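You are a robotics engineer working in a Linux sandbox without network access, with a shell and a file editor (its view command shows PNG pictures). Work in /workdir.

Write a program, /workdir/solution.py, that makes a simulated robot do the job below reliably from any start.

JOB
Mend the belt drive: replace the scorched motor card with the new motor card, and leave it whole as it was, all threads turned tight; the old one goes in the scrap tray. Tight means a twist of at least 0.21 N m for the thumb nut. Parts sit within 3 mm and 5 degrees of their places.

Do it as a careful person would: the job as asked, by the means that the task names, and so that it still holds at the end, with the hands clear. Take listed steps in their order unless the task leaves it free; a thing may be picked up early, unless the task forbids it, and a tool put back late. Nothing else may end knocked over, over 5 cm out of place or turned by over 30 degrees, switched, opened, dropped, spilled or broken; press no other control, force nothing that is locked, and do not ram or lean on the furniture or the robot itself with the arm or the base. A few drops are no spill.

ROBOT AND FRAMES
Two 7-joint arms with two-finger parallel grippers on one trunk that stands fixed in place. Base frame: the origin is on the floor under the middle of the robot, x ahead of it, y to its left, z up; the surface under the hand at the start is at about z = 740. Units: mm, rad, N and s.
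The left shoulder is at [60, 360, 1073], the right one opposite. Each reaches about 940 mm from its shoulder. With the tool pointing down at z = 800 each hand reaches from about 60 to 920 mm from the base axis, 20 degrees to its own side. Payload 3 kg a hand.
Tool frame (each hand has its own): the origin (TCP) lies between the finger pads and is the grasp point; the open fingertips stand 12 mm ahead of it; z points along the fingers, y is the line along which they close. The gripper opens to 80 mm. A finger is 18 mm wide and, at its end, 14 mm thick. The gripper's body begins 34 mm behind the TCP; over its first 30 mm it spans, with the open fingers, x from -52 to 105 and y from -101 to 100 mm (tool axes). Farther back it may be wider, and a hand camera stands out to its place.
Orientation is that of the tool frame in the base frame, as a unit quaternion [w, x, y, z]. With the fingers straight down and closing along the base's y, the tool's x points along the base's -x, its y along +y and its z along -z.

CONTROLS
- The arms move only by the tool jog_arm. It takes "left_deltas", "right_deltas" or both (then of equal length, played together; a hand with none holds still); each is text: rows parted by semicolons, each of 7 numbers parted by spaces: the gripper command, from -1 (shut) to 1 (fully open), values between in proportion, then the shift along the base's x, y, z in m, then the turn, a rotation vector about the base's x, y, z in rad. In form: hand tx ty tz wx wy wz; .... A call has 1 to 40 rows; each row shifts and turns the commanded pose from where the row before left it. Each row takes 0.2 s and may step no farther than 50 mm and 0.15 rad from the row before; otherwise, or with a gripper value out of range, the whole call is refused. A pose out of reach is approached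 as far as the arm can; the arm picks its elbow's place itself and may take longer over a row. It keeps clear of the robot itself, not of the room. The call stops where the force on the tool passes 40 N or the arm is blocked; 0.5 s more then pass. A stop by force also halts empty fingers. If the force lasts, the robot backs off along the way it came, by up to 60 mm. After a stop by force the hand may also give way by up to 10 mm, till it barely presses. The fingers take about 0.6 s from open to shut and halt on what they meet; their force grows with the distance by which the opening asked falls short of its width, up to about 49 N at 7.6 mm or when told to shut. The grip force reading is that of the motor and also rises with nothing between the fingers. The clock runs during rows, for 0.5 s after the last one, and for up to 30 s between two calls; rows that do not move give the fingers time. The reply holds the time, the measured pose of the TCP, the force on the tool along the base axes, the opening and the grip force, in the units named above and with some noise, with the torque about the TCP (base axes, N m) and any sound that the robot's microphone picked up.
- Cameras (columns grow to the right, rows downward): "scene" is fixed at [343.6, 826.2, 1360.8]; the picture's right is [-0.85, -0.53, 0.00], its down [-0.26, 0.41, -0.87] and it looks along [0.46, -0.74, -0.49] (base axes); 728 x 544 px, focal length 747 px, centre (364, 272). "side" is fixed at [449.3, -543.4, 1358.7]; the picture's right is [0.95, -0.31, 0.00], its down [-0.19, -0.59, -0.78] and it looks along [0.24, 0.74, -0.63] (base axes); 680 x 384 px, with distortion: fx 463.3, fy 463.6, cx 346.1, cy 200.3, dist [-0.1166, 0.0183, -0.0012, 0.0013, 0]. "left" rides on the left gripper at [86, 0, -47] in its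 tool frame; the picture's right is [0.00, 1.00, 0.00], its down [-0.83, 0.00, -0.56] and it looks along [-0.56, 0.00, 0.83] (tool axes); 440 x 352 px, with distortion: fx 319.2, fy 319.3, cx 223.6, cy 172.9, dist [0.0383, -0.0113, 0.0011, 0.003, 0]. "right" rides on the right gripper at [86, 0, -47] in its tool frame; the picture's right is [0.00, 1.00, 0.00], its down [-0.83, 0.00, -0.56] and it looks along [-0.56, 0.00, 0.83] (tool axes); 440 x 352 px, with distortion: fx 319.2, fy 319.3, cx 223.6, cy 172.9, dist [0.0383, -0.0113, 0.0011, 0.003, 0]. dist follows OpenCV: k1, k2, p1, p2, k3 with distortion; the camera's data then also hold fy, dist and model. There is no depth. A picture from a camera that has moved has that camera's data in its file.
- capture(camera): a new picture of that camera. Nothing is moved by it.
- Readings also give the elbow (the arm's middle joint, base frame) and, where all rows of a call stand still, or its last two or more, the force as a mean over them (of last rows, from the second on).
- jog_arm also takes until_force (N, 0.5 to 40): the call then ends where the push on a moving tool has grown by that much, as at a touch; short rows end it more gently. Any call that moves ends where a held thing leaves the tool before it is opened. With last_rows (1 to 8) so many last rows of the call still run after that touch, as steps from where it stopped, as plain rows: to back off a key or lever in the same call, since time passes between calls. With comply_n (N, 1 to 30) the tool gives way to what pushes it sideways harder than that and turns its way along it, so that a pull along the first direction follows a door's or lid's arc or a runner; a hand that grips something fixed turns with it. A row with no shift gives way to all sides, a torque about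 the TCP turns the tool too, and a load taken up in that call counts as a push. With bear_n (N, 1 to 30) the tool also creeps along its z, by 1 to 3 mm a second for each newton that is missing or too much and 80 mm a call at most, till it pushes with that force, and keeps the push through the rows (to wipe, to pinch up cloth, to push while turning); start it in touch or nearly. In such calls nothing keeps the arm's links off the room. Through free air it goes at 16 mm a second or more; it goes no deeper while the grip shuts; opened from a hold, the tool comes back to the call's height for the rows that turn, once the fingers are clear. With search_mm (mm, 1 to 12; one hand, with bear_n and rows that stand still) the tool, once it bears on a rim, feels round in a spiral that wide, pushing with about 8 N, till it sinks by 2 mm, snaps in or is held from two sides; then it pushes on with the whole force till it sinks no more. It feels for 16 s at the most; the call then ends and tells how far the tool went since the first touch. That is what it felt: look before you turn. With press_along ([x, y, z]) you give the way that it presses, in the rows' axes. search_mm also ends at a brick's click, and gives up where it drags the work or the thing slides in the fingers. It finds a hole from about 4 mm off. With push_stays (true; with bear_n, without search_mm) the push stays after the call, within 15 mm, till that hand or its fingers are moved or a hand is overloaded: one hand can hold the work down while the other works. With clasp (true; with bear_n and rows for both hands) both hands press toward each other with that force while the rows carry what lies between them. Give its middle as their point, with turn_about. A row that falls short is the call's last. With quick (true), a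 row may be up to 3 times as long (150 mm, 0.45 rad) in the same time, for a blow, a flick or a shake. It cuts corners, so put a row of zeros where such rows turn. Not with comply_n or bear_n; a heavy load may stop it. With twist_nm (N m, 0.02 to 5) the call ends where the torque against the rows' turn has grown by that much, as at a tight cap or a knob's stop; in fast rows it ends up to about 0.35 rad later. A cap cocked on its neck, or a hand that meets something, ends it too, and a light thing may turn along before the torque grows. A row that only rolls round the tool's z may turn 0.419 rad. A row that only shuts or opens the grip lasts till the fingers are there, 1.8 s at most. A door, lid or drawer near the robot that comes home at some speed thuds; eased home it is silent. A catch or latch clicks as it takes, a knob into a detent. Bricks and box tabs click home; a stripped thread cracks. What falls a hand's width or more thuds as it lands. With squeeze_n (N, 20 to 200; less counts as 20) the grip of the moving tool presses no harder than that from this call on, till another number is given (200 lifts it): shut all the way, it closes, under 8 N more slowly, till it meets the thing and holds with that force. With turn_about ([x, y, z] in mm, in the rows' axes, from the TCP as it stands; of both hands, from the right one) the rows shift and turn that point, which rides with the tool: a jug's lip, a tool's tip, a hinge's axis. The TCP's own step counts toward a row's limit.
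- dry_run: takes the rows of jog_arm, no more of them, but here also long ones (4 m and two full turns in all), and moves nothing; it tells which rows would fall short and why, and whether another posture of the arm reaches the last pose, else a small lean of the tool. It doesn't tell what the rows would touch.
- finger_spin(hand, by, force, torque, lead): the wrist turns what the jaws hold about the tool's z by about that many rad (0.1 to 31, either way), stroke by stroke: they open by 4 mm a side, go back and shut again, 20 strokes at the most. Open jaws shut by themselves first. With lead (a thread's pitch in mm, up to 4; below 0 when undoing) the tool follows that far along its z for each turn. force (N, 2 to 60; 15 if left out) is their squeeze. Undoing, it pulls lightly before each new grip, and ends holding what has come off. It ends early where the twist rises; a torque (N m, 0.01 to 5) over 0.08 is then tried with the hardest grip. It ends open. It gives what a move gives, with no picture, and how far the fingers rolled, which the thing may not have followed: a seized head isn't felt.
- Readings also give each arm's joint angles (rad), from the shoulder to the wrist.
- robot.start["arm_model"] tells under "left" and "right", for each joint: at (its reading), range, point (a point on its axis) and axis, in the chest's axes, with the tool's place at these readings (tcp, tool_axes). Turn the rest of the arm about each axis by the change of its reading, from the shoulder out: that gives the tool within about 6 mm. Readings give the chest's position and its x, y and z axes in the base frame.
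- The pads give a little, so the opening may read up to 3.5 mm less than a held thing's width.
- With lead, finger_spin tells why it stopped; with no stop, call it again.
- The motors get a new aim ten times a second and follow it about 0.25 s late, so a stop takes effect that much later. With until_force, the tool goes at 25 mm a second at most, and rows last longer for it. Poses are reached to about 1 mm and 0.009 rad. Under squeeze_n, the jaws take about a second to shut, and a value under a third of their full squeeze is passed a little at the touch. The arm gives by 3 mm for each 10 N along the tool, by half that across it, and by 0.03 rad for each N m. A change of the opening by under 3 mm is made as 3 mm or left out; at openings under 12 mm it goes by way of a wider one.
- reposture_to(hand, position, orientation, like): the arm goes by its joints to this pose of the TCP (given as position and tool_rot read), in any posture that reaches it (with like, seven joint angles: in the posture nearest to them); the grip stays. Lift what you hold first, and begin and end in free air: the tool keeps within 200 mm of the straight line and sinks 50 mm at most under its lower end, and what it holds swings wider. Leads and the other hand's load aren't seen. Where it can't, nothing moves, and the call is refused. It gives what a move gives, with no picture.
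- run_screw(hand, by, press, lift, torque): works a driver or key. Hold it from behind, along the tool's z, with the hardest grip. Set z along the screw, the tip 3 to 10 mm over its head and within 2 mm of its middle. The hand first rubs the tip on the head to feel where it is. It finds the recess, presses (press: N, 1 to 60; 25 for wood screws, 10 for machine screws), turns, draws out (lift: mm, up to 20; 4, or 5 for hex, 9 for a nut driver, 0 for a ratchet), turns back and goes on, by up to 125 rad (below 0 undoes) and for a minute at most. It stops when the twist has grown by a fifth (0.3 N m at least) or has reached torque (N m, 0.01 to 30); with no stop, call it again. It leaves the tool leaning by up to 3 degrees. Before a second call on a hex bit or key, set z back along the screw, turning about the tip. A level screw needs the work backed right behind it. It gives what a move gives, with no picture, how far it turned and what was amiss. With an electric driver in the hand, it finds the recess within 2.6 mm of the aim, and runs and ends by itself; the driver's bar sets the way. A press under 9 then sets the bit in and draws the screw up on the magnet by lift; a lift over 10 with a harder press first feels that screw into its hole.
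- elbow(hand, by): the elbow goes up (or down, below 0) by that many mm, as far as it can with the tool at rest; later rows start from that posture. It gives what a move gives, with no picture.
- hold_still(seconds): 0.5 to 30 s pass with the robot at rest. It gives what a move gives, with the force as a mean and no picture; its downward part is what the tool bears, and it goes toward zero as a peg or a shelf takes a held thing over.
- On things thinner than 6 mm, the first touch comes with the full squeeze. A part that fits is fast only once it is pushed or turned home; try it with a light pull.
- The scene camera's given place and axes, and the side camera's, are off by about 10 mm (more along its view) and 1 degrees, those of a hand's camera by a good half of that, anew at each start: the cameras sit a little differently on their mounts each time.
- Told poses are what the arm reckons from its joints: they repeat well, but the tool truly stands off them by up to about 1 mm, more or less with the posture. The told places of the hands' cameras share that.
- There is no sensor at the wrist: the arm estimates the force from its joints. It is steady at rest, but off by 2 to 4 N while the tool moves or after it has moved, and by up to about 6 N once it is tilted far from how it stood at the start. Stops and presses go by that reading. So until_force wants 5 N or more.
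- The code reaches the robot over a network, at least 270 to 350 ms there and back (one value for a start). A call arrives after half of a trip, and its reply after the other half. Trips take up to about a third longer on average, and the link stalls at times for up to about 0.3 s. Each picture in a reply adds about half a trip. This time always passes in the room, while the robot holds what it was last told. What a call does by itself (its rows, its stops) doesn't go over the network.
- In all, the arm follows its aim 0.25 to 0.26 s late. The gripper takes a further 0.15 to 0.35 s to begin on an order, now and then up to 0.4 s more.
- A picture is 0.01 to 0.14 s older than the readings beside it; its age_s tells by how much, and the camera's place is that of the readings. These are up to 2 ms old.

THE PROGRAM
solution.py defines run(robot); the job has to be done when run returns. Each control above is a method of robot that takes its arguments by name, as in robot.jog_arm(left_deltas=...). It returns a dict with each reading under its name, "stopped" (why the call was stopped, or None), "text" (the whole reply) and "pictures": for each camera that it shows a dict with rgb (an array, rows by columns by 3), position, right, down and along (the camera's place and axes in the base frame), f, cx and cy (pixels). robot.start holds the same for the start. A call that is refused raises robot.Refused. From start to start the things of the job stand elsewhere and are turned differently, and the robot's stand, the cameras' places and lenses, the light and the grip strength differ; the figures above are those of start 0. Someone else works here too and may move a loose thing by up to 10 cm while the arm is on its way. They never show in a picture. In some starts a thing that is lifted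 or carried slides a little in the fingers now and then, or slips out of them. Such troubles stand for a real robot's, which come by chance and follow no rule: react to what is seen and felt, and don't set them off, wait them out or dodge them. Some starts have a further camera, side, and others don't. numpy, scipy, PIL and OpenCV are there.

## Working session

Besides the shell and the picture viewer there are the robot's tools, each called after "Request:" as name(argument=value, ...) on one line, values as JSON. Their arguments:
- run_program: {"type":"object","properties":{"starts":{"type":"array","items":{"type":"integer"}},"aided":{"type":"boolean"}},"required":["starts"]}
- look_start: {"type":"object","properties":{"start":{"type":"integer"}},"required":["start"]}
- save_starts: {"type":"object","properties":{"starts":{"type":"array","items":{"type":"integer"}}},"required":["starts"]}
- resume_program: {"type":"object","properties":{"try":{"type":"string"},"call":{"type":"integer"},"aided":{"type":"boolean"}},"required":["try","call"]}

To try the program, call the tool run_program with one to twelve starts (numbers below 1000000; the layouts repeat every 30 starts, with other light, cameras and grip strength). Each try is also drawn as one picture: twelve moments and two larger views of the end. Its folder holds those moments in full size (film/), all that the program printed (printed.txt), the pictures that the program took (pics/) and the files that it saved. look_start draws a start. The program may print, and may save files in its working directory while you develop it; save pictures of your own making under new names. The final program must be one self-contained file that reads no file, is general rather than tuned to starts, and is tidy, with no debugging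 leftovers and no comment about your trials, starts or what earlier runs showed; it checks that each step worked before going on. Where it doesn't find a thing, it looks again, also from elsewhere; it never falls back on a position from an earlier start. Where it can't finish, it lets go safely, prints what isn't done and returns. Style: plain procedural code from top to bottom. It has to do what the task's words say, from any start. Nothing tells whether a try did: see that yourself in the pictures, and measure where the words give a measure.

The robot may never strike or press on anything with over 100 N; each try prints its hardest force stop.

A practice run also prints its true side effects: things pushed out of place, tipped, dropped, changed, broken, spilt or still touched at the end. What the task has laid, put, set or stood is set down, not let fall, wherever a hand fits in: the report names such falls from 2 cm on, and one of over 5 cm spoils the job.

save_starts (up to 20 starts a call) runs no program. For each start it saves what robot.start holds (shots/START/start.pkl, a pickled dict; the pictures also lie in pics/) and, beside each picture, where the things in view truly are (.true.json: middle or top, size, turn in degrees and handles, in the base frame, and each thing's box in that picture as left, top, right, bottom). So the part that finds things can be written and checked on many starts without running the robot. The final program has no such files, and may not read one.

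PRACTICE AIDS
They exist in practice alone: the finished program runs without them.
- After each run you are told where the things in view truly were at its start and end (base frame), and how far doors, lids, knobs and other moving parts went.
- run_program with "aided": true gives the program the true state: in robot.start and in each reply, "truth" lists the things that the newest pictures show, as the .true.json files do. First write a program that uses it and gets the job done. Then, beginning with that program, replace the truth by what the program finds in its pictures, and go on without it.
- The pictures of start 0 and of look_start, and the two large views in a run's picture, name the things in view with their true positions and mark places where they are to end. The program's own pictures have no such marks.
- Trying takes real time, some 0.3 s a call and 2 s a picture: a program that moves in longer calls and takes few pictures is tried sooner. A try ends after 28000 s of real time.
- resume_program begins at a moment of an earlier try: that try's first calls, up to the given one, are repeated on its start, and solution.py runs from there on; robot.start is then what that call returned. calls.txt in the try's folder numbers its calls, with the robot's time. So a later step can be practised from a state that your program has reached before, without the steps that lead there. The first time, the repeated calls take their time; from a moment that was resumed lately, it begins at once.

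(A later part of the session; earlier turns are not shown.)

```bash
cd /workdir; wc -l src/*.py; ls runs | tail -15; cat dev/build.sh; cat /tmp/ed.py
```

```text
  173 src/a_geom.py
  106 src/b_parts.py
  315 src/c_vision.py
  210 src/d_motion.py
  256 src/e_plan.py
  214 src/f_handle.py
  292 src/g_rescue.py
  356 src/h_job.py
 1922 total
021_start50
021_start53
021_start54
022_start36
022_start43
022_start44
022_start47
022_start48
022_start49
022_start55
022_start56
022_start57
022_start58
023_start43
024_start43
cd /workdir; cat src/[a-h]_*.py dev/wrap.py "$@" > solution.py; python -c "exec(open('solution.py').read())"
def sub(path, old, new):
    s = open(path).read()
    assert s.count(old) == 1, (path, old, s.count(old))
    open(path, 'w').write(s.replace(old, new))
def between(path, a, b, new):
    s = open(path).read()
    i = s.index(a); j = s.index(b, i) if b else len(s)
    open(path, 'w').write(s[:i] + new + s[j:])
```

```bash
cd /workdir; cat src/h_job.py
```

```text
# ---------------------------------------------------------------- the steps of the job

STROKE = 298.0
WRIST_MIDDLE = -45.0
LEAD = 1 / 360
ATTEMPTS = 8


def survey():
    views = [view_from(hand, T) for hand, T in SURVEY]
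    for thing in (drive, holder, tray):
        if not seek(views, thing):
            find('left', thing)
    hand = 'left' if spare_reach('left', drive['pose'] @ drive['grip']) > 5 else 'right'
    calibrate_camera(hand)
    for thing in (holder, tray):
        seek(views, thing)
    for view in views:
        chart(view, (drive, holder, tray))


def set_drive_down(hand):
    feel(hand, -32, 22, pace=2)
    let_go(hand)


def carry_drive(end):
    """Carries the closed drive by its handle, just above the bench."""
    def spare(choice):
        return min(spare_reach(choice[0], T @ choice[1]) for T in (drive['pose'], end))

    if gap(drive['pose'], end)[0] < 15 and gap(drive['pose'], end)[1] < 5:
        return
    hand, grip = max(product(SIDE, grips(drive)), key=lambda choice: min(spare(choice), 10))
    if not calibrated[hand]:
        calibrate_camera(hand)
    start = reach_for(hand, drive, grip)
    drive.setdefault('home', start)
    stations = plan_carry(start, end, standing(holder, tray))
    if stations is None:
        raise Setback('there is no free way for the drive')
    grasp(hand, drive, grip, start, drive['width'])
    rest_height = pose_of(hand)[2, 3]
    for _ in range(4):
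        if pose_of(hand)[2, 3] < rest_height + 5:
            go(hand, at_height(pose_of(hand), rest_height + 11), pace=3, slack=20)
    for T in stations:
        go(hand, at_height(T @ grip, rest_height + 8), pace=10, slack=15)
    set_drive_down(hand)
    look_over(hand, drive, 240)
    if gap(drive['pose'], end)[0] > 15:
        raise Setback('the drive is not where it was to stand')


def return_drive():
    if 'home' in drive:
        carry_drive(drive['home'])


def fetch_holder():
    """Draws the holder nearer by the new card's tab until the card can be taken from above."""
    look_over('left', holder)
    for _ in range(8):
        start, pinch = holder['pose'], pinch_on_tab()
        target = plan_fetch(grown(relief(standing(*on_bench(holder))), 10))
        if target is start:
            return
        if target is None:
            break
        longest = 110 if pinch[1, 3] > -3 else 35  # a pinch at the tab's edge lets the holder rock
        target, goal = between(start, target, min(1, longest / gap(start, target)[0])), start @ pinch
        travel('left', moved(goal, z=30), 54)
        settle('left', moved(goal, z=20))
        feel('left', goal[2, 3] - pose_of('left')[2, 3])
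        if 28 < set_jaws('left', 0, squeeze_n=200) < 35:
            go('left', target @ pinch, pace=6)
            holder['pose'] = target
        set_jaws('left', 54)
        go('left', moved(pose_of('left'), z=30), pace=10)
        look_over('left', holder)
        holder['drawn'] = holder.get('drawn', 0) + (holder['pose'] - start)[:2, 3]
    raise Setback('the new card is out of reach')


def return_holder():
    """Pushes the empty holder back by as much as it was drawn."""
    if 'drawn' not in holder:
        return
    look_over('left', holder)
    home = holder.setdefault('home', moved(holder['pose'], *-holder['drawn']))
    for _ in range(3):
        start, end = plan_push(home, grown(relief(standing(drive, tray)), 10))
        if start is None or gap(holder['pose'], home)[0] < 20:
            break
        travel('left', moved(start, z=25), 80)
        if feel('left', start[2, 3] - 4 - pose_of('left')[2, 3], pace=2):
            go('left', moved(pose_of('left'), z=3))
        send('left', route('left', [at_height(end, pose_of('left')[2, 3])], 5), until_force=15)
        holder['pose'] = moved(holder['pose'], *(pose_of('left') - start)[:2, 3]) @ frame(y=-16)
        go('left', moved(pose_of('left'), *(start - end)[:2, 3] * 0.1, 30), pace=10)
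        look_over('left', holder)
    if gap(holder['pose'], home)[0] > 45:
        raise Setback('the card holder is not back in its place')


def allot_parking():
    chart(view_from(*SURVEY[-1]), (drive, holder, tray))
    laying = plan_scrapping(drive['pose'])[2]
    plans = laying is not None and plan_parking(drive['pose'], holder['pose'], laying, (32, 16, 10, 6))
    if not plans:
        raise Setback('there is no room on the bench for the parts')
    for thing, plan in zip(PARKING_ORDER, plans):
        thing['parking'] = plan


def wind_back(hand, nut, to_angle):
    """Opens the fingers round the nut and rolls the wrist to that angle."""
    here, opening = pose_of(hand), nut['opening']
    if send(hand, [(opening, here)] + roll_steps(here, opening, to_angle - wrist_angle(hand))):
        raise Setback('the fingers caught on the nut')


def stroke(hand, nut, height, angle, squeeze, most=23.0, **options):
    """Centres open fingers on the nut at that height over its seat, shuts them and turns. Tells if it was stopped."""
    start, steps = pose_of(hand), []
    if jaws[hand]:
        middle = moved(whereabouts(nut) @ nut['grip'], z=np.clip(height, 0, nut['rests']))[:3, 3]
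        off = middle - start[:3, 3]
        start = fingers_down(*start[:3, 3] + off * (np.abs(off) > 0.8), attitude(hand, start)[1])
        steps = [(jaws[hand], start)]
    stopped = send(hand, steps + [(0, start)] + roll_steps(start, 0, angle, most), squeeze_n=squeeze, **options)
    if abs(reading(hand, 'width') - nut['width']) > 3:
        nut['fallen'] = True
        raise Setback('the fingers lost the nut')
    return bool(stopped)


def undo_nut(hand, nut, grip):
    """Turns the nut until a light pull takes it off its stud."""
    reach_for(hand, nut, grip)
    for count in range(14):
        wind_back(hand, nut, WRIST_MIDDLE - STROKE / 2)
        stroke(hand, nut, count * STROKE * LEAD, STROKE, 200)
        if count < 7:
            continue
        before = pose_of(hand)
        held[hand] = dict(thing=nut, grip=grip, width=nut['width'], slide=np.zeros(6), grasp=inv(grip))
        rest_on(nut, None)
        if not feel(hand, 12, 8) and pose_of(hand)[2, 3] > before[2, 3] + 8:
            return
        held[hand] = None
        rest_on(nut, drive)
        go(hand, before)
    raise Setback('the thumb nut does not come off')


def twist_tight(hand, nut):
    """Turns the nut in the hardest grip until it resists, and tells whether it then bore a twist that is tight."""
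    wind_back(hand, nut, WRIST_MIDDLE + 30)
    for _ in range(2):
        if not stroke(hand, nut, 0, -60, 200, most=3, twist_nm=0.25):
            return False
        stroke(hand, nut, 0, -7, 200, most=2)
        loaded = reading(hand, 'torque')[2]
        set_jaws(hand, nut['opening'])
        if abs(loaded - reading(hand, 'torque')[2]) > 0.26:
            return True
    return False


def tighten_nut(hand, nut):
    """Runs the nut down in a grip too light to harm the thread, then turns it tight."""
    height = nut['rests']
    for _ in range(16):
        wind_back(hand, nut, WRIST_MIDDLE + STROKE / 2)
        before = wrist_angle(hand)
        stopped = stroke(hand, nut, height, -STROKE, 20, twist_nm=0.6)
        height -= (before - wrist_angle(hand)) * LEAD
        if (stopped or height < 0.4) and twist_tight(hand, nut):
            return
    raise Setback('the thumb nut does not come tight')


def park(thing):
    """Takes the part off the drive, or from wherever it has got to, and sets it down on the bench."""
    make_ready(thing)
    hand, grip, _ = thing['parking']
    (undo_nut if thing['on'] is drive and thing['name'] == 'thumb nut' else pick)(hand, thing, grip)
    put_down(hand)
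    if thing['fallen']:
        raise Setback(f"the {thing['name']} did not come down flat on the bench")


def check_seated(hand, thing, grip):
    view = inspect(hand, drive, lambda: hover(hand, whereabouts(thing) @ grip))
    doubt = (0.5, 0.5, 4, 0.5, 0.5, 0.5) if thing['glossy'] else (3, 3, 3, 2, 2, 2)
    T, quality = fit_free([view], thing['shape'], whereabouts(thing), doubt, (3, 2, 1.5, 1))
    if quality < SURE or gap(T, whereabouts(thing))[0] > 4:
        thing['fallen'] = True
        make_ready(thing)
        if thing['on'] is not drive:
            raise Setback(f"the {thing['name']} did not sit in its place")


def fetch(hand, thing, grip):
    """Measures the part's seat with an empty hand, then picks the part up. Returns the seat."""
    inspect(hand, drive, lambda: hover(hand, drive['pose'] @ thing['seat'] @ grip))
    pick(hand, thing, grip)
    return drive['pose'] @ thing['seat']


def refit(thing):
    make_ready(thing)
    hand, grip, _ = thing['parking']
    if thing['on'] is None:
        put(hand, fetch(hand, thing, grip), drive)
    check_seated(hand, thing, grip)


def refit_nut(nut):
    make_ready(nut)
    hand, grip, _ = nut['parking']
    if nut['on'] is None:
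        lower(hand, fetch(hand, nut, grip), drive)
        rest_on(hand_over(hand), drive)
        stroke(hand, nut, nut['rests'], WRIST_MIDDLE - STROKE / 2 - wrist_angle(hand), 200)
    else:
        reach_for(hand, nut, grip)
    tighten_nut(hand, nut)
    go(hand, moved(pose_of(hand), z=40), pace=15)
    check_seated(hand, nut, grip)


def lay_in_tray(hand):
    """Leans the card into the tray and lets it sink onto the floor on the opening fingers."""
    look_over(hand, tray, 320)
    measure_grasp(hand)
    T = plan_laying(hand, held[hand]['grasp'], grown(relief(standing(*on_bench(tray))), 10))[0]
    if T is None:
        raise Setback('the scrap tray is out of reach')
    travel(hand, moved(T, z=30))
    feel(hand, T[2, 3] - 2 - pose_of(hand)[2, 3])
    if pose_of(hand)[2, 3] > T[2, 3] + 14:
        raise Setback('the scorched card does not reach the floor of the tray')
    here = pose_of(hand)
    hand_over(hand)['fallen'] = True
    send(hand, [(opening, here) for opening in range(16, 81, 8)])
    go(hand, here @ frame(z=-30), pace=5)


def scrap_old_card():
    if old_card['on'] is None and not any(held.values()):
        find_part(old_card)
        way = old_card['on'] is None and plan_rescue(old_card, surroundings(old_card))
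        if way:
            rescue(old_card, *way[:4])
    if old_card['on'] is drive:
        hand, grip = plan_scrapping(drive['pose'])[:2]
        pick(hand, old_card, grip)
    for hand in SIDE:
        if held[hand]:
            lay_in_tray(hand)
    view = look_over(nearer_hand(tray), tray)
    uv = pixels(view, apply(inv(camera(view)) @ tray['pose'], lattice([box(0, 0, 170, 100, 7, 7, RED)], 5)))
    column, row = np.round(uv[open_to_view(view, uv)]).astype(int).T
    if np.mean(view['colours'][row, column] != RED) < 0.2:
        raise Setback('the scorched card is not in the tray')


def fit_new_card():
    """Lowers the new card onto its connector and presses it home with the shut fingertips."""
    if held['left']:
        look_over('left', drive)
        put('left', drive['pose'] @ new_card['seat'], drive)
    make_ready(new_card)
    if new_card['on'] is holder:
        look_over('left', holder)
        if not card_within_reach(holder['pose'], surroundings(holder)[0], 0):
            fetch_holder()
        ends = whereabouts(new_card), drive['pose'] @ new_card['seat']
        grip = max(grips(new_card), key=lambda g: min(spare_reach('left', T @ g) for T in ends))
        put('left', fetch('left', new_card, grip), drive)
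    home = whereabouts(new_card) @ fingers_down(z=84.4)
    travel('left', moved(home, z=20), 0)
    for force in (25, 32, 38):
        feel('left', home[2, 3] - 16 - pose_of('left')[2, 3], force, pace=1.2)
        if 'snap' in link['reading']['text'] or pose_of('left')[2, 3] < home[2, 3] + 1:
            go('left', moved(home, z=40), pace=15)
            return check_seated('left', new_card, new_card['grip'])
        go('left', moved(home, z=10), pace=15)
    go('left', moved(home, z=40), pace=15)
    pick('left', new_card, new_card['grip'])
    raise Setback('the new card does not go home')


def set_up():
    carry_drive(plan_work_spot())
    for hand in SIDE:
        if not calibrated[hand]:
            calibrate_camera(hand)


def recover():
    """After a setback, lifts both hands clear and puts down what they hold. A card is kept for another try."""
    for hand in SIDE:
        thing = held[hand] and held[hand]['thing']
        if thing is drive:
            set_drive_down(hand)
        elif not thing and jaws[hand] == 0:
            set_jaws(hand, min(reading(hand, 'width') + 10, 80), squeeze_n=200)
        here = pose_of(hand)
        if here[2, 3] < clear_height(hand, here) - 5:
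            feel(hand, clear_height(hand, here) - here[2, 3], 25)
        if abs(wrist_angle(hand) - WRIST_MIDDLE) > 130:
            send(hand, roll_steps(pose_of(hand), jaws[hand], 60 * np.sign(WRIST_MIDDLE - wrist_angle(hand))))
        if held[hand] and (thing['fallen'] or thing['shape']['solids'] is not CARD):
            put_down(hand)


def persist(step, *arguments):
    """Runs a step, and again after each setback. Tells whether it was done."""
    for attempt in range(ATTEMPTS):
        try:
            if attempt:
                recover()
            step(*arguments)
            return True
        except (Setback, link['robot'].Refused) as trouble:
            print(f'Setback: {trouble}.')
    return False


def withdraw():
    """Puts down whatever is still held and brings both hands clear of the work."""
    old_card['fallen'] = new_card['fallen'] = True
    recover()
    for hand in SIDE:
        travel(hand, idle_pose(hand))


def run(robot):
    link.update(robot=robot, reading=robot.start)
    steps = [('find the drive, the new card and the tray', survey),
             ('bring the drive within reach', set_up),
             ('bring the new card within reach', fetch_holder),
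             ('find room for the parts', allot_parking)]
    steps += [(f"take off the {t['name']}", park, t) for t in CASING]
    steps += [('put the scorched card in the tray', scrap_old_card), ('fit the new card', fit_new_card)]
    steps += [(f"refit the {t['name']}", refit_nut if t['name'] == 'thumb nut' else refit, t) for t in CASING[::-1]]
    tidying = [('put the card holder back', return_holder), ('put the drive back', return_drive)]
    while steps and persist(*steps[0][1:]):
        steps.pop(0)
    undone = steps + tidying if steps else [step for step in tidying if not persist(step[1])]
    persist(withdraw)
    if undone:
        print('Not done: ' + '; '.join(step[0] for step in undone) + '.')
```

```bash
cd /workdir; cat src/a_geom.py src/b_parts.py src/d_motion.py src/f_handle.py
```

```text
from contextlib import suppress
from itertools import islice, product

import cv2
import numpy as np
from scipy.spatial.transform import Rotation

# ---------------------------------------------------------------- frames (4 x 4, mm, degrees)


def frame(x=0.0, y=0.0, z=0.0, yaw=0.0, pitch=0.0, roll=0.0):
    T = np.eye(4)
    T[:3, :3] = Rotation.from_euler('ZYX', [yaw, pitch, roll], degrees=True).as_matrix()
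    T[:3, 3] = x, y, z
    return T


def nudge(v):
    """The frame of a shift v[:3] and a rotation vector v[3:] in degrees."""
    T = np.eye(4)
    T[:3, :3] = cv2.Rodrigues(np.radians(np.asarray(v[3:6], float)))[0]
    T[:3, 3] = v[:3]
    return T


def inv(T):
    out = np.eye(4)
    out[:3, :3] = T[:3, :3].T
    out[:3, 3] = -T[:3, :3].T @ T[:3, 3]
    return out


def unit(vector):
    return vector / max(np.linalg.norm(vector), 1e-9)


def apply(T, points):
    return np.asarray(points, float) @ T[:3, :3].T + T[:3, 3]


def moved(T, x=0.0, y=0.0, z=0.0):
    return frame(x, y, z) @ T


def at_height(T, z):
    return moved(T, z=z - T[2, 3])


def turned(T, rotation):
    """T turned about its own origin by a rotation vector in the base's axes."""
    return frame(*T[:3, 3]) @ nudge([0, 0, 0, *rotation]) @ frame(*-T[:3, 3]) @ T


def yaw_of(T):
    return np.degrees(np.arctan2(T[1, 0], T[0, 0]))


def tilt_of(T):
    return np.degrees(np.arccos(np.clip(T[2, 2], -1, 1)))


def wrap(angle, period=360.0):
    return (angle + period / 2) % period - period / 2


def turn_between(A, B):
    return np.degrees(Rotation.from_matrix(B[:3, :3] @ A[:3, :3].T).as_rotvec())


def gap(A, B):
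    """How far two frames lie apart, in mm and in degrees."""
    return np.linalg.norm(A[:3, 3] - B[:3, 3]), np.linalg.norm(turn_between(A, B))


def fingers_down(x=0.0, y=0.0, z=0.0, yaw=0.0, pitch=0.0):
    """A tool frame that points down. A positive pitch lifts the hand's camera."""
    return frame(x, y, z, yaw, pitch) @ np.diag([-1.0, 1.0, -1.0, 1.0])


# ---------------------------------------------------------------- solid models

OTHER, GREEN, STEEL, BLUE, YELLOW, DARK, LIGHT, RED = range(8)


def prism(outline, low, high, colour, edges=True):
    outline = np.asarray(outline, float)
    n = len(outline)
    side = np.roll(outline, -1, 0) - outline
    normals = np.c_[side[:, 1], -side[:, 0], np.zeros(n)] / np.linalg.norm(side, axis=1)[:, None]
    normals = np.r_[normals, [[0, 0, -1], [0, 0, 1]]]
    corners = np.r_[np.c_[outline, np.full(n, low)], np.c_[outline, np.full(n, high)]]
    offsets = (normals @ corners.T).max(1)
    return dict(corners=corners, normals=normals, offsets=offsets, colour=colour, edges=edges,
                flat=high - low < 0.1)


def box(x, y, length, width, low, high, colour, edges=True):
    signs = np.array([[-1, -1], [1, -1], [1, 1], [-1, 1]])
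    return prism([x, y] + signs * [length / 2, width / 2], low, high, colour, edges)


def cylinder(x, y, diameter, low, high, colour, edges=True):
    a = np.arange(20) * np.pi / 10
    return prism([x, y] + np.c_[np.cos(a), np.sin(a)] * diameter * 0.503, low, high, colour, edges)


def shifted(solids, x=0.0, y=0.0, z=0.0):
    return [dict(s, corners=s['corners'] + [x, y, z], offsets=s['offsets'] + s['normals'] @ [x, y, z])
            for s in solids]


def model(solids, spacing=3.0):
    """Solids with points sampled along their edges; seams within one colour are left out."""
    rows = []
    for s in solids:
        n = len(s['corners']) // 2
        for i in range(n if s['edges'] else 0):
            j = (i + 1) % n
            lines = [(n + i, n + j, i, n + 1)]
            if not s['flat']:
                lines += [(i, j, i, n), (j, n + j, i, j)]
            for a, b, face_a, face_b in lines:
                start, run = s['corners'][a], s['corners'][b] - s['corners'][a]
                length = np.linalg.norm(run)
                count = max(1, int(length / spacing))
                normal_a, normal_b = s['normals'][face_a], s['normals'][face_b]
                points = start + np.outer((np.arange(count) + 0.5) / count, run)
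                seam = np.zeros(count, bool)
                for other in solids:
                    if other is not s and other['colour'] == s['colour'] and not s['flat']:
                        for step in (normal_a - normal_b, normal_b - normal_a):
                            depth = (points + 0.1 * step) @ other['normals'].T - other['offsets']
                            seam |= (depth < 0).all(1)
                outward = normal_a if s['flat'] else normal_a + normal_b
                if s['flat']:
                    normal_a = normal_b
                kind = s['flat'] or normal_a @ normal_b < 0.7, s['flat'], s['colour']
                rows += [np.r_[p, run / length, normal_a, normal_b, outward, kind] for p in points[~seam]]
    rows = np.array(rows)
    return dict(solids=solids, points=rows[:, :3], tangents=rows[:, 3:6], normal_a=rows[:, 6:9],
                normal_b=rows[:, 9:12], outward=rows[:, 12:15], sharp=rows[:, 15] > 0, mark=rows[:, 16] > 0,
                colour=rows[:, 17], corners=np.concatenate([s['corners'] for s in solids]))


def centre_of(shape, T):
    return apply(T, (shape['corners'].min(0) + shape['corners'].max(0)) / 2)


def lowest(shape, T):
    return apply(T, shape['corners'])[:, 2].min()


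def laid_at(shape, T, x, y, z):
    """The shape, turned as in T, with its centre over x, y and its lowest point at the height z."""
    return moved(T, *([x, y] - centre_of(shape, T)[:2]), z - lowest(shape, T))


def hidden(points, eye, solids):
    """Which of the points the solids hide from the eye."""
    result = np.zeros(len(points), bool)
    for s in solids:
        if s['flat']:
            continue
        room = s['offsets'] - 0.15 - s['normals'] @ eye
        rate = (points - eye) @ s['normals'].T
        rate = np.where(np.abs(rate) < 1e-9, 1e-9, rate)
        t = room / rate
        enter = np.where(rate < 0, t, 0).max(1)
        leave = np.where(rate > 0, t, 1).min(1)
        result |= np.maximum(enter, 0) < np.minimum(leave, 1)
    return result


# ---------------------------------------------------------------- the parts, each with z = 0 at its foot

TABLE = 740.0
HEIGHT_DOUBT = 0.3
STUD_X, STUD_TOP = 77.0, 141.0
COVER_Z, NUT_Z, PLATE_Z, FILTER_Z, COMB_Z, CARD_Z = 48.0, 130.0, 92.0, 109.0, 64.0, 15.0
COMB_X, HOLDER_Z = 42.0, 5.0


def card_solids(colour):
    tops = [box(x, 0, length, 2.2, 53.4, 58.6, colour) for x, length in ((-59, 19), (0, 69), (59, 19))]
    return [box(0, 0, 137, 2.2, 0, 53.5, colour), box(0, 0, 32, 10, 57.4, 72.4, colour)] + tops


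NUT = [cylinder(0, 0, 28, 4, 16.3, YELLOW), cylinder(0, 0, 6, 17, 17, DARK)]
NUT_BOSS = [cylinder(0, 0, 14, 0.3, 4, YELLOW), cylinder(0, 0, 6, 0, 0.3, DARK)]
COVER = [box(0, 0, 180, 122, 0, 82, STEEL), box(0, 0, 50, 14, 96, 108, DARK, False),
         box(0, 0, 46, 8, 82, 96, DARK, False)]
COVER += [box(7 * i, y, 3, 32, 82.05, 82.05, DARK) for i in range(-6, 7) for y in (-33.5, 33.5)]
FILTER = [box(0, 0, 58, 58, 0, 14, LIGHT), box(0, 0, 48, 48, 14.05, 14.05, DARK)]
PLATE = [box(0, 0, 170, 100, 0, 2.3, LIGHT), box(0, 0, 50, 50, 2.3, 20.6, DARK)]
COMB = [box(0, 0, 14, 84, 0.2, 19.3, YELLOW)]
COMB_SLITS = [box(0, y, width, slit, 0, depth, YELLOW)
              for y in (-30, 0, 30) for width, slit, depth in ((14, 5.5, 0.2), (14.6, 3, 9.5))]
CARD = card_solids(BLUE)
HOLDER = [box(0, 0, 160, 48, 0, 11, DARK), box(0, -16, 71, 12.4, 11.05, 11.05, LIGHT)]
HOLDER += [box(x, 0, 14, 16, 11, 24, DARK, False) for x in (-59, 59)]
TRAY = [box(0, 0, 184, 114, 0, 4, RED, False)] + [box(x, 0, 3, 104, 0, 25, RED) for x in (-93.5, 93.5)]
TRAY += [box(0, y, 174, 3, 0, 25, RED) for y in (-58.5, 58.5)]
BASE = [box(0, 0, 180, 122, 0, 48, LIGHT)]
CLOSED = BASE + shifted(COVER, z=COVER_Z) + shifted(NUT, -STUD_X, 0, NUT_Z) + shifted(NUT, STUD_X, 0, NUT_Z)
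CHASSIS = [box(0, y, 180, 2.7, 0, 46, LIGHT) for y in (-59.65, 59.65)]
CHASSIS += [box(x, 0, 14.6, 109.4, 46, PLATE_Z, LIGHT) for x in (-77.4, 77.4)]
CHASSIS += shifted(card_solids(RED), 0, -30, CARD_Z) + shifted(card_solids(GREEN), 0, 30, CARD_Z)

STUDS = [cylinder(x, 0, 5.8, PLATE_Z, STUD_TOP, LIGHT) for x in (-STUD_X, STUD_X)]
HAND = [box(-8.5, 0, 87, 202, -130, -34, LIGHT), box(70, 0, 70, 50, -80, -34, DARK),
        box(0, 0, 120, 120, -270, -130, LIGHT)]


def part(name, solids, colours, underside=(), **traits):
    """A thing of the job.

    Grip is the tool's frame in the part's, seat the part's frame in the drive's. From entry above its seat the part
    is guided in, and unpressed it rests that much above it. Smaller shifts in the fingers than blur cannot be seen,
    and of a glossy part, which mirrors the bench, only how far it has sunk.
    Once it has fallen, it may lie in any of its postures, and is taken by a handle: a point, an axis and a width.
    """
    plain = dict(period=180, squeeze=200, hands=('left', 'right'), rests=0.0, blur=0.0, glossy=False,
                 postures=[frame()])
    return dict(plain, name=name, shape=model(solids), all_round=model(solids + list(underside)), colours=colours,
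                pose=None, on=None, fallen=False, barred=[]) | traits


def rolled(*angles):
    return [frame(roll=angle) for angle in angles]


X, Y, Z = np.eye(3)
drive = part('drive', CLOSED, [STEEL], grip=fingers_down(z=148), opening=40, width=13.8)
holder = part('card holder', HOLDER + shifted(CARD, z=HOLDER_Z), [BLUE])
tray = part('scrap tray', TRAY, [RED])
nuts = [part('thumb nut', NUT, [YELLOW], NUT_BOSS, period=15, grip=fingers_down(z=15), opening=42, width=26.7,
             blur=2.5, glossy=True, on=drive, seat=frame(x, 0, NUT_Z), entry=15, rests=6.0, hands=('left',),
             postures=rolled(0, 90, -90, 180), handles=[(10 * Z, X, 26.7)])
        for x in (-STUD_X, STUD_X)]
cover = part('cover', COVER, [STEEL], grip=fingers_down(z=100), opening=40, width=13.8,
             on=drive, seat=frame(z=COVER_Z), entry=53, handles=[(102 * Z, Y, 13.8), (102 * Z, X, 49.7)])
air_filter = part('air filter', FILTER, [LIGHT, DARK], period=90, grip=fingers_down(z=13), opening=76, width=57.5,
                  squeeze=25, on=drive, seat=frame(z=FILTER_Z), entry=10,
                  postures=rolled(0, 90, -90), handles=[(7 * Z, X, 57.5)])
plate = part('fan plate', PLATE, [LIGHT, DARK], grip=fingers_down(z=17), opening=70, width=49.7,
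             on=drive, seat=frame(z=PLATE_Z), entry=54, handles=[(13 * Z, Y, 49.7), (13 * Z, X, 49.7)])
combs = [part('card comb', COMB, [YELLOW], COMB_SLITS, grip=fingers_down(0, -19, 23, -90, 22), opening=19, width=13.2,
              on=drive, seat=frame(x, 0, COMB_Z), entry=15,
              postures=rolled(0, 90, -90, 180) + [frame(pitch=90), frame(pitch=-90)],
              handles=[(y * Y + 10 * Z, axis, width) for y in (0, 19, 36) for axis, width in ((X, 13.2), (Z, 18.8))])
         for x in (-COMB_X, COMB_X)]
old_card, new_card = (part(name, CARD, [BLUE], grip=fingers_down(z=67, pitch=10), opening=16, width=9.5, blur=2.5,
                           on=on, seat=frame(z=CARD_Z), entry=82, rests=5.7,
                           postures=rolled(0, 86, -86), handles=[(65 * Z, X, 31.5), (65 * Z, Y, 9.5)])
                      for name, on in (('scorched card', drive), ('new card', holder)))
CASING = nuts + [cover, air_filter, plate] + combs
PARKING_ORDER = [cover, plate] + nuts + combs + [air_filter]
THINGS = CASING + [old_card, new_card, drive, holder, tray]


def rest_on(thing, carrier):
    """Notes that the thing is now in the drive, in the holder or (None) on its own, and how these look for it."""
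    thing['on'] = carrier
    closed = cover['on'] is drive
    solids = BASE + STUDS if closed else CHASSIS + STUDS
    for t in nuts + [cover] if closed else THINGS:
        if t['on'] is drive:
            solids = solids + shifted(t['shape']['solids'], *t['seat'][:3, 3])
    drive['shape'] = model(solids)
    stocked = new_card['on'] is holder
    holder.update(shape=model(HOLDER + shifted(CARD, z=HOLDER_Z) * stocked), colours=[BLUE if stocked else DARK])


def whereabouts(thing):
    if thing['on'] is None:
        return thing['pose']
    return thing['on']['pose'] @ (thing['seat'] if thing['on'] is drive else frame(z=HOLDER_Z))


# ---------------------------------------------------------------- moving the arms

SIDE = {'left': 1, 'right': -1}
REACH = 708.0
CLEAR_HEIGHT = 910.0
link = {}
jaws = {'left': 80, 'right': 80}
held = {'left': None, 'right': None}


class Setback(Exception):
    """A step did not go as it should have."""


def reading(hand, name):
    return link['reading'][f'{hand}_{name}']


def pose_of(hand):
    w, x, y, z = reading(hand, 'tool_rot')
    T = frame(*reading(hand, 'position'))
    T[:3, :3] = Rotation.from_quat([x, y, z, w]).as_matrix()
    return T


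def shoulder(hand):
    return np.array([60.0, 360.0 * SIDE[hand], 1073.0])


def bearing(hand, point):
    x, y = np.asarray(point)[:2] - shoulder(hand)[:2]
    return np.degrees(np.arctan2(y, x))


def attitude(hand, T):
    """The tool's lean from straight down, as a rotation vector, and its heading, unwound as the wrist has it."""
    lean = unit(np.cross([0, 0, -1], T[:3, 2])) * (180 - tilt_of(T))
    middle = bearing(hand, T[:3, 3]) - 45 * SIDE[hand]
    return lean, middle + wrap(yaw_of(nudge([0, 0, 0, *-lean]) @ T) + 180 - middle)


def spare_reach(hand, T):
    """How many mm the arm could stretch beyond T; below zero where it does not get there."""
    wrist = T[:3, 3] - 207 * T[:3, 2] - shoulder(hand)
    along = wrist @ T[:3, 2]
    stretch = np.hypot(along, np.linalg.norm(wrist - along * T[:3, 2]) - 88)
    twist = attitude(hand, T)[1] - bearing(hand, T[:3, 3]) + 45 * SIDE[hand]
    return REACH - stretch if stretch > 330 and abs(twist) < 152 else -1000.0


def send(hand, steps, **options):
    """Plays steps of (opening, tool frame) from the present pose. Returns why the arm stopped, if it did."""
    aim = pose_of(hand)
    for first in range(0, len(steps), 40):
        rows = []
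        for jaws[hand], T in steps[first:first + 40]:
            shift = np.round(T[:3, 3] - aim[:3, 3], 1)
            turn = np.round(np.radians(turn_between(aim, T)), 3)
            aim = moved(turned(aim, np.degrees(turn)), *shift)
            rows.append(' '.join(f'{v:.4f}' for v in (jaws[hand] / 40 - 1, *shift / 1000, *turn)))
        link['reading'] = link['robot'].jog_arm(**{f'{hand}_deltas': '; '.join(rows)}, **options)
        if link['reading']['stopped']:
            return link['reading']['stopped']
    return None


def route(hand, stations, pace=45.0, opening=None):
    """Steps from the present pose through the stations, easing in and out of each."""
    A, opening = pose_of(hand), jaws[hand] if opening is None else opening
    steps = [] if opening == jaws[hand] else [(opening, A)]
    for B in stations:
        (lean_a, yaw_a), (lean_b, yaw_b) = attitude(hand, A), attitude(hand, B)
        turn = np.hypot(np.linalg.norm(lean_b - lean_a), yaw_b - yaw_a)
        count = int(max(gap(A, B)[0] / pace, turn / min(pace / 3, 7.5))) + 1
< truncated 42 characters >.arange(count + 1), np.arange(count, -1, -1)) + 0.5, 1)
        for t in np.cumsum(weights) / weights.sum() if count > 1 else [1.0]:
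            T = fingers_down(*(1 - t) * A[:3, 3] + t * B[:3, 3], (1 - t) * yaw_a + t * yaw_b)
            steps.append((opening, turned(T, (1 - t) * lean_a + t * lean_b)))
        A = B
    return steps


def hand_over(hand):
    """Notes that the hand no longer holds its load, which is now on the bench below it. Returns the load."""
    hold, held[hand] = held[hand], None
    thing, T = hold['thing'], pose_of(hand) @ hold['grasp']
    thing['pose'] = frame(*centre_of(thing['shape'], T)[:2], TABLE, yaw_of(T))
    return thing


def check_hold(hand):
    if held[hand] and reading(hand, 'width') < held[hand]['width'] - 4:
        thing = hand_over(hand)
        thing['fallen'] = True
        raise Setback(f"the {thing['name']} slipped out of the fingers")


def go(hand, *stations, pace=45.0, opening=None, slack=10.0):
    """Moves through free air, and makes sure that the hand arrived."""
    stopped = send(hand, route(hand, stations, pace, opening))
    check_hold(hand)
    if stopped:
        raise Setback(f'the {hand} arm was stopped on its way')
    here = pose_of(hand)
    if gap(here, stations[-1])[0] > slack or gap(here, stations[-1])[1] > 5:
        send(hand, route(hand, [moved(here, *(here - stations[-1])[:3, 3])]))
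        raise Setback(f'the {hand} arm fell short')


def clear_height(hand, T):
    """The height at which the hand, held as in T, and its load pass over everything on the bench."""
    points = [[0, 0, 25]] + [c for s in HAND for c in s['corners']]
    if held[hand]:
        points += list(apply(held[hand]['grasp'], held[hand]['thing']['shape']['corners']))
    return CLEAR_HEIGHT + T[2, 3] - apply(T, points)[:, 2].min()


def idle_pose(hand):
    return fingers_down(400, 520 * SIDE[hand], 1100)


def unwind(hand):
    """High over the bench, brings the arm back to its plain posture."""
    here = pose_of(hand)
    go(hand, at_height(here, max(here[2, 3], 1020)), slack=60)
    T = idle_pose(hand)
    x, y, z, w = Rotation.from_matrix(T[:3, :3]).as_quat().tolist()
    side = float(np.radians(bearing(hand, T[:3, 3])))
    link['reading'] = link['robot'].reposture_to(hand=hand, position=T[:3, 3].tolist(), orientation=[w, x, y, z],
                                                 like=[side, -0.4, 0, 2.3, 0, 1.2, side])


def travel(hand, T, opening=None):
    """Up to a height that clears the work, across, and down to T; the other hand makes way first."""
    other = 'left' if hand == 'right' else 'right'
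    if gap(T, idle_pose(hand))[0] > 1 and gap(pose_of(other), idle_pose(other))[0] > 30:
        travel(other, idle_pose(other))
    if abs(reading(hand, 'joint angles')[2]) > 1.3 and not held[hand]:
        unwind(hand)
    here, pace = pose_of(hand), 35 if held[hand] else 45
    if np.linalg.norm((T - here)[:2, 3]) < 12 and gap(here, T)[1] < 10:
        return go(hand, T, pace=pace, opening=opening)
    height = max(clear_height(hand, here), clear_height(hand, T))
    if here[2, 3] < height - 3 and opening not in (None, jaws[hand]):
        go(hand, at_height(here, height))
    stations = [at_height(S, height) for S in (pose_of(hand), T) if S[2, 3] < height - 3]
    return go(hand, *stations, T, pace=pace, opening=opening)


def settle(hand, T, within=0.8):
    """Steers the measured pose onto T, always from above, so that the joints' play lies as it will further down."""
    go(hand, T, pace=25)
    for _ in range(3):
        if np.linalg.norm((pose_of(hand) - T)[:2, 3]) < within and gap(pose_of(hand), T)[1] < within:
            break
        go(hand, moved(T, z=6), T, pace=6.5)


def feel(hand, rise, force=6.0, pace=5.0):
    """Moves slowly up or down until something pushes back. Tells whether something did."""
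    stopped = send(hand, route(hand, [moved(pose_of(hand), z=rise)], pace), until_force=force)
    check_hold(hand)
    return bool(stopped)


def sink(hand, z, slack):
    """Feels gently down to the height z. Tells whether the hand came within slack of it."""
    for pace in (1.6, 0.8):
        feel(hand, z - pose_of(hand)[2, 3], pace=pace)
        if pose_of(hand)[2, 3] < z + slack:
            return True
    return False


def set_jaws(hand, opening, **options):
    send(hand, [(opening, pose_of(hand))], **options)
    return reading(hand, 'width')


def roll_steps(start, opening, angle, most=23.0):
    """Steps that roll the tool by the angle, anticlockwise seen from above."""
    count = int(abs(angle) / most) + 1
    return [(opening, start @ frame(yaw=-angle * t)) for t in np.arange(1, count + 1) / count]


def wrist_angle(hand):
    return np.degrees(reading(hand, 'joint angles')[6])


def photograph(hand, mask_load=True):
    picture = link['robot'].capture(camera=hand)['pictures'][hand]
    return make_view(hand, picture, reading(hand, 'width'), held[hand] if mask_load else None)


def view_from(hand, T):
    travel(hand, T, None if held[hand] else 80)
    return photograph(hand)


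def viewpoint(hand, point, distance, turn=0.0):
    """A tool frame from which the camera looks at the point, leaning outward as far as the reach asks."""
    side = bearing(hand, point)
    for farther, lean in product((0, 60, 120, 200), range(0, 50, 5)):
        T = frame(yaw=side) @ frame(pitch=-lean) @ fingers_down(yaw=turn, pitch=10)
        T = moved(T, *(point - apply(T @ MOUNT, [0, 0, distance + farther])))
        if spare_reach(hand, T) > 8 and T[2, 3] > clear_height(hand, T) - 30:
            return T
    raise Setback(f'the {hand} hand cannot look there')


# ---------------------------------------------------------------- finding things

SURE = 0.45
SURVEY = [('right', fingers_down(470, -200, 1150)), ('left', fingers_down(470, 520, 1150)),
          ('left', fingers_down(680, 330, 1130, 0, 15)), ('left', fingers_down(470, 150, 1150))]
SECOND_SURVEY = [('left', fingers_down(620, 0, 1150, 0, 10)), ('left', fingers_down(640, 560, 1130, -20, 10)),
                 ('right', fingers_down(640, -120, 1130, 20, 10)), ('right', fingers_down(560, -420, 1130, 0, 5))]


def middle_of(thing):
    return centre_of(thing['shape'], whereabouts(thing))


def recognise(view, thing):
    """Looks for the thing close to where it is believed to be, and notes its exact pose."""
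    T, quality = search(view, thing['shape'], [thing['pose']], 10)
    if quality > SURE:
        thing['pose'] = T
    return quality > SURE


def seek(views, thing):
    """Looks for the thing anywhere in the pictures. Labels are taken to face the robot."""
    size = np.ptp(thing['shape']['corners'], axis=0)
    heading = -90 if thing['pose'] is None else yaw_of(thing['pose'])
    twins = [whereabouts(t) for t in THINGS if t is not thing and t['name'] == thing['name']]
    best, best_quality = None, SURE - 0.05
    for view in views:
        patches = blobs(view, thing['colours'], TABLE + size[2] / 2, 0.08 * size[0] * size[1], 3 * size @ size)
        places = [(point, 40) for point in patches[:5]] + ([] if thing['pose'] is None else [(thing['pose'][:3, 3], 110)])
        for point, radius in places:
            guesses = [frame(*point[:2], TABLE, heading + a) for a in range(0, thing['period'], 15)]
            T, quality = search(view, thing['shape'], guesses, radius)
            if quality > best_quality and all(np.linalg.norm((T - S)[:2, 3]) > 15 for S in twins):
                best, best_quality = T, quality
    if best is not None:
        thing['pose'] = frame(*best[:3, 3], heading + wrap(yaw_of(best) - heading, thing['period']))
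    return best is not None


def find(hand, thing):
    """Looks for a thing that is not where it should be: first round there, then all over the bench."""
    nearby = [] if thing['pose'] is None else [(hand, viewpoint(hand, middle_of(thing), 340, a)) for a in (0, 60, -60)]
    for eye, T in nearby + SECOND_SURVEY + SURVEY:
        if seek([view_from(eye, T)], thing):
            return
    raise Setback(f"the {thing['name']} is not to be seen")


def inspect(hand, thing, station):
    """Measures the thing from the tool frame that station() gives, following it if it has moved."""
    for _ in range(4):
        before = thing['pose']
        view = view_from(hand, station())
        if not recognise(view, thing):
            find(hand, thing)
        elif gap(before, thing['pose'])[0] < 14:
            return view
    raise Setback(f"the {thing['name']} cannot be made out")


def look_over(hand, thing, distance=270):
    return inspect(hand, thing, lambda: viewpoint(hand, middle_of(thing), distance))


def calibrate_camera(hand):
    """Finds the camera's true seat on the hand from three or more views of the closed drive."""
    shape, views, poses = drive['shape'], [], []
    for turn in (0, 70, -70, -35, 35, -100):
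        view = view_from(hand, viewpoint(hand, middle_of(drive), 240, turn * SIDE[hand]))
        guesses = [search(view, shape, [moved(drive['pose'], z=z)], 30)[0] for z in (-12, 0, 12)]
        T, quality = max((fit_free([view], shape, T) for T in guesses), key=lambda fitted: fitted[1])
        if quality > 0.7:
            views, poses = views + [view], poses + [T]
        if len(views) >= 3:
            T, quality = calibrate(views, shape, poses)
            if quality > 0.8:
                drive['pose'], calibrated[hand] = at_height(T, TABLE), True
                return
            mount_error[hand] = np.eye(4)
    find(hand, drive)
    raise Setback(f'the {hand} camera could not be calibrated')


# ---------------------------------------------------------------- picking and placing

OFFSETS = [(0, 0), (0, 0)] + [r * np.array([np.cos(a), np.sin(a)]) for r in (1.2, 2.4)
                              for a in np.radians([0, 180, 90, 270, 45, 225, 135, 315])]


def hover(hand, T):
    return at_height(T, max(T[2, 3] + 90, clear_height(hand, T) if T[2, 3] > TABLE + 60 else 0))


def descend(hand, thing, goal, opening):
    """From above, brings the open fingers round the thing."""
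    go(hand, moved(goal, z=60), opening=opening)
    settle(hand, moved(goal, z=22))
    if not sink(hand, goal[2, 3], 3):
        thing['barred'].append(goal)
        raise Setback(f"the fingers did not get round the {thing['name']}")
    if not (thing['on'] or thing['glossy']) and likeness(photograph(hand), thing['shape'], thing['pose'])[0] < 0.1:
        raise Setback(f"the {thing['name']} is no longer between the fingers")


def reach_for(hand, thing, grip):
    """Measures the thing from close above and brings the open fingers round it. Returns its pose."""
    if thing['on'] or thing is drive:
        view = inspect(hand, thing['on'] or thing, lambda: hover(hand, whereabouts(thing) @ grip))
    else:
        view = view_from(hand, hover(hand, thing['pose'] @ grip))
        if not recognise(view, thing):
            raise Setback(f"the {thing['name']} is no longer in its place")
    T = whereabouts(thing)
    if thing['on']:
        closer, quality = fit_resting([view], thing['shape'], T, (2, 1.5, 1))
        T = frame(*closer[:3, 3], yaw_of(T)) if quality > 0.6 and gap(T, closer)[0] < 3 else T
    descend(hand, thing, T @ grip, thing['opening'])
    return T


def grasp(hand, thing, grip, T, width):
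    """Shuts the fingers on the thing that stands at T."""
    opening = jaws[hand]
    if abs(set_jaws(hand, 0, squeeze_n=thing['squeeze']) - width) > 3:
        set_jaws(hand, opening)
        raise Setback(f"the fingers missed the {thing['name']}")
    off = inv(pose_of(hand)) @ T @ grip
    slide = np.array([off[0, 3], 0, off[2, 3], 0, turn_between(np.eye(4), off)[1], 0])
    held[hand] = dict(thing=thing, grip=grip, width=width, slide=slide, grasp=nudge(slide) @ inv(grip))
    thing['pose'] = T


def measure_grasp(hand):
    """Sees whether the load has slid in the fingers."""
    hold = held[hand]
    thing, slide = hold['thing'], hold['slide']
    if thing['fallen']:
        return
    view = photograph(hand, mask_load=False)

    def place(view, x):
        return inv(MOUNT @ mount_error[hand]) @ nudge(x) @ inv(hold['grip'])

    if thing['shape']['solids'] is CARD:
        match = match_card_ends(view, place(view, np.zeros(6)))
        if match:
            slide = solve([view], [match], place, slide, np.array([1, 0.01, 10, 0.01, 1, 0.01]))
    else:
        doubt, best = (0.2, 0.2, 5, 0.2, 0.2, 0.2) if thing['glossy'] else (4, 0.8, 4, 0.5, 4, 1), SURE - 0.05
        down = np.r_[-pose_of(hand)[2, :3], 0, 0, 0]
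        for sunk, reaches in [(0, (2, 1.5, 1))] + [(sunk, (5, 4, 3, 2, 1)) for sunk in (0, 6, 12)]:
            x, quality = fit([view], thing['shape'], place, doubt, reaches, hold['slide'] + sunk * down)
            if quality > best + 0.05:
                slide, best = x, quality
    if np.abs(slide - hold['slide']).max() > thing['blur']:
        hold.update(slide=slide, grasp=nudge(slide) @ inv(hold['grip']))


def lift(hand, guided):
    """Lifts the load clear, feeling its way over the first stretch."""
    thing = held[hand]['thing']
    carrier = thing['on']
    rest_on(thing, None)
    if feel(hand, guided, 22):
        rest_on(thing, carrier)
        let_go(hand)
        raise Setback(f"the {thing['name']} does not come away")
    go(hand, at_height(pose_of(hand), clear_height(hand, pose_of(hand))), pace=20)


def pick(hand, thing, grip):
    grasp(hand, thing, grip, reach_for(hand, thing, grip), thing['width'])
    lift(hand, thing['entry'] if thing['on'] else 10)
    measure_grasp(hand)


def lower(hand, target, carrier):
    """Lowers the load onto the target. In the drive it feels round for its way in where it is caught too high."""
    hold = held[hand]
    thing, goal = hold['thing'], target @ inv(hold['grasp'])
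    entry, rests = (thing['entry'], thing['rests']) if carrier else (25, 0)
    travel(hand, at_height(goal, clear_height(hand, goal)))
    for offset in OFFSETS:
        measure_grasp(hand)
        goal = target @ frame(*offset) @ inv(hold['grasp'])
        settle(hand, moved(goal, z=entry), 0.45 if carrier else 3)
        down = sink(hand, goal[2, 3] + rests - 2, 4.5)
        if carrier is None:
            thing['fallen'] |= not down
            return
        if down and not link['reading']['stopped']:
            feel(hand, -5, pace=0.8)
        if down and pose_of(hand)[2, 3] > goal[2, 3] + rests - 5:
            return
        go(hand, moved(goal, z=entry), pace=10)
        if down:
            break
    raise Setback(f"the {thing['name']} does not come to rest in its place")


def put(hand, target, carrier=None):
    lower(hand, target, carrier)
    rest_on(held[hand]['thing'], carrier)
    let_go(hand)


def let_go(hand):
    """Opens the fingers where they are and lifts them clear."""
    set_jaws(hand, max(held[hand]['thing']['opening'], held[hand]['width'] + 5), squeeze_n=200)
    hand_over(hand)
    go(hand, moved(pose_of(hand), z=40), pace=15)
```

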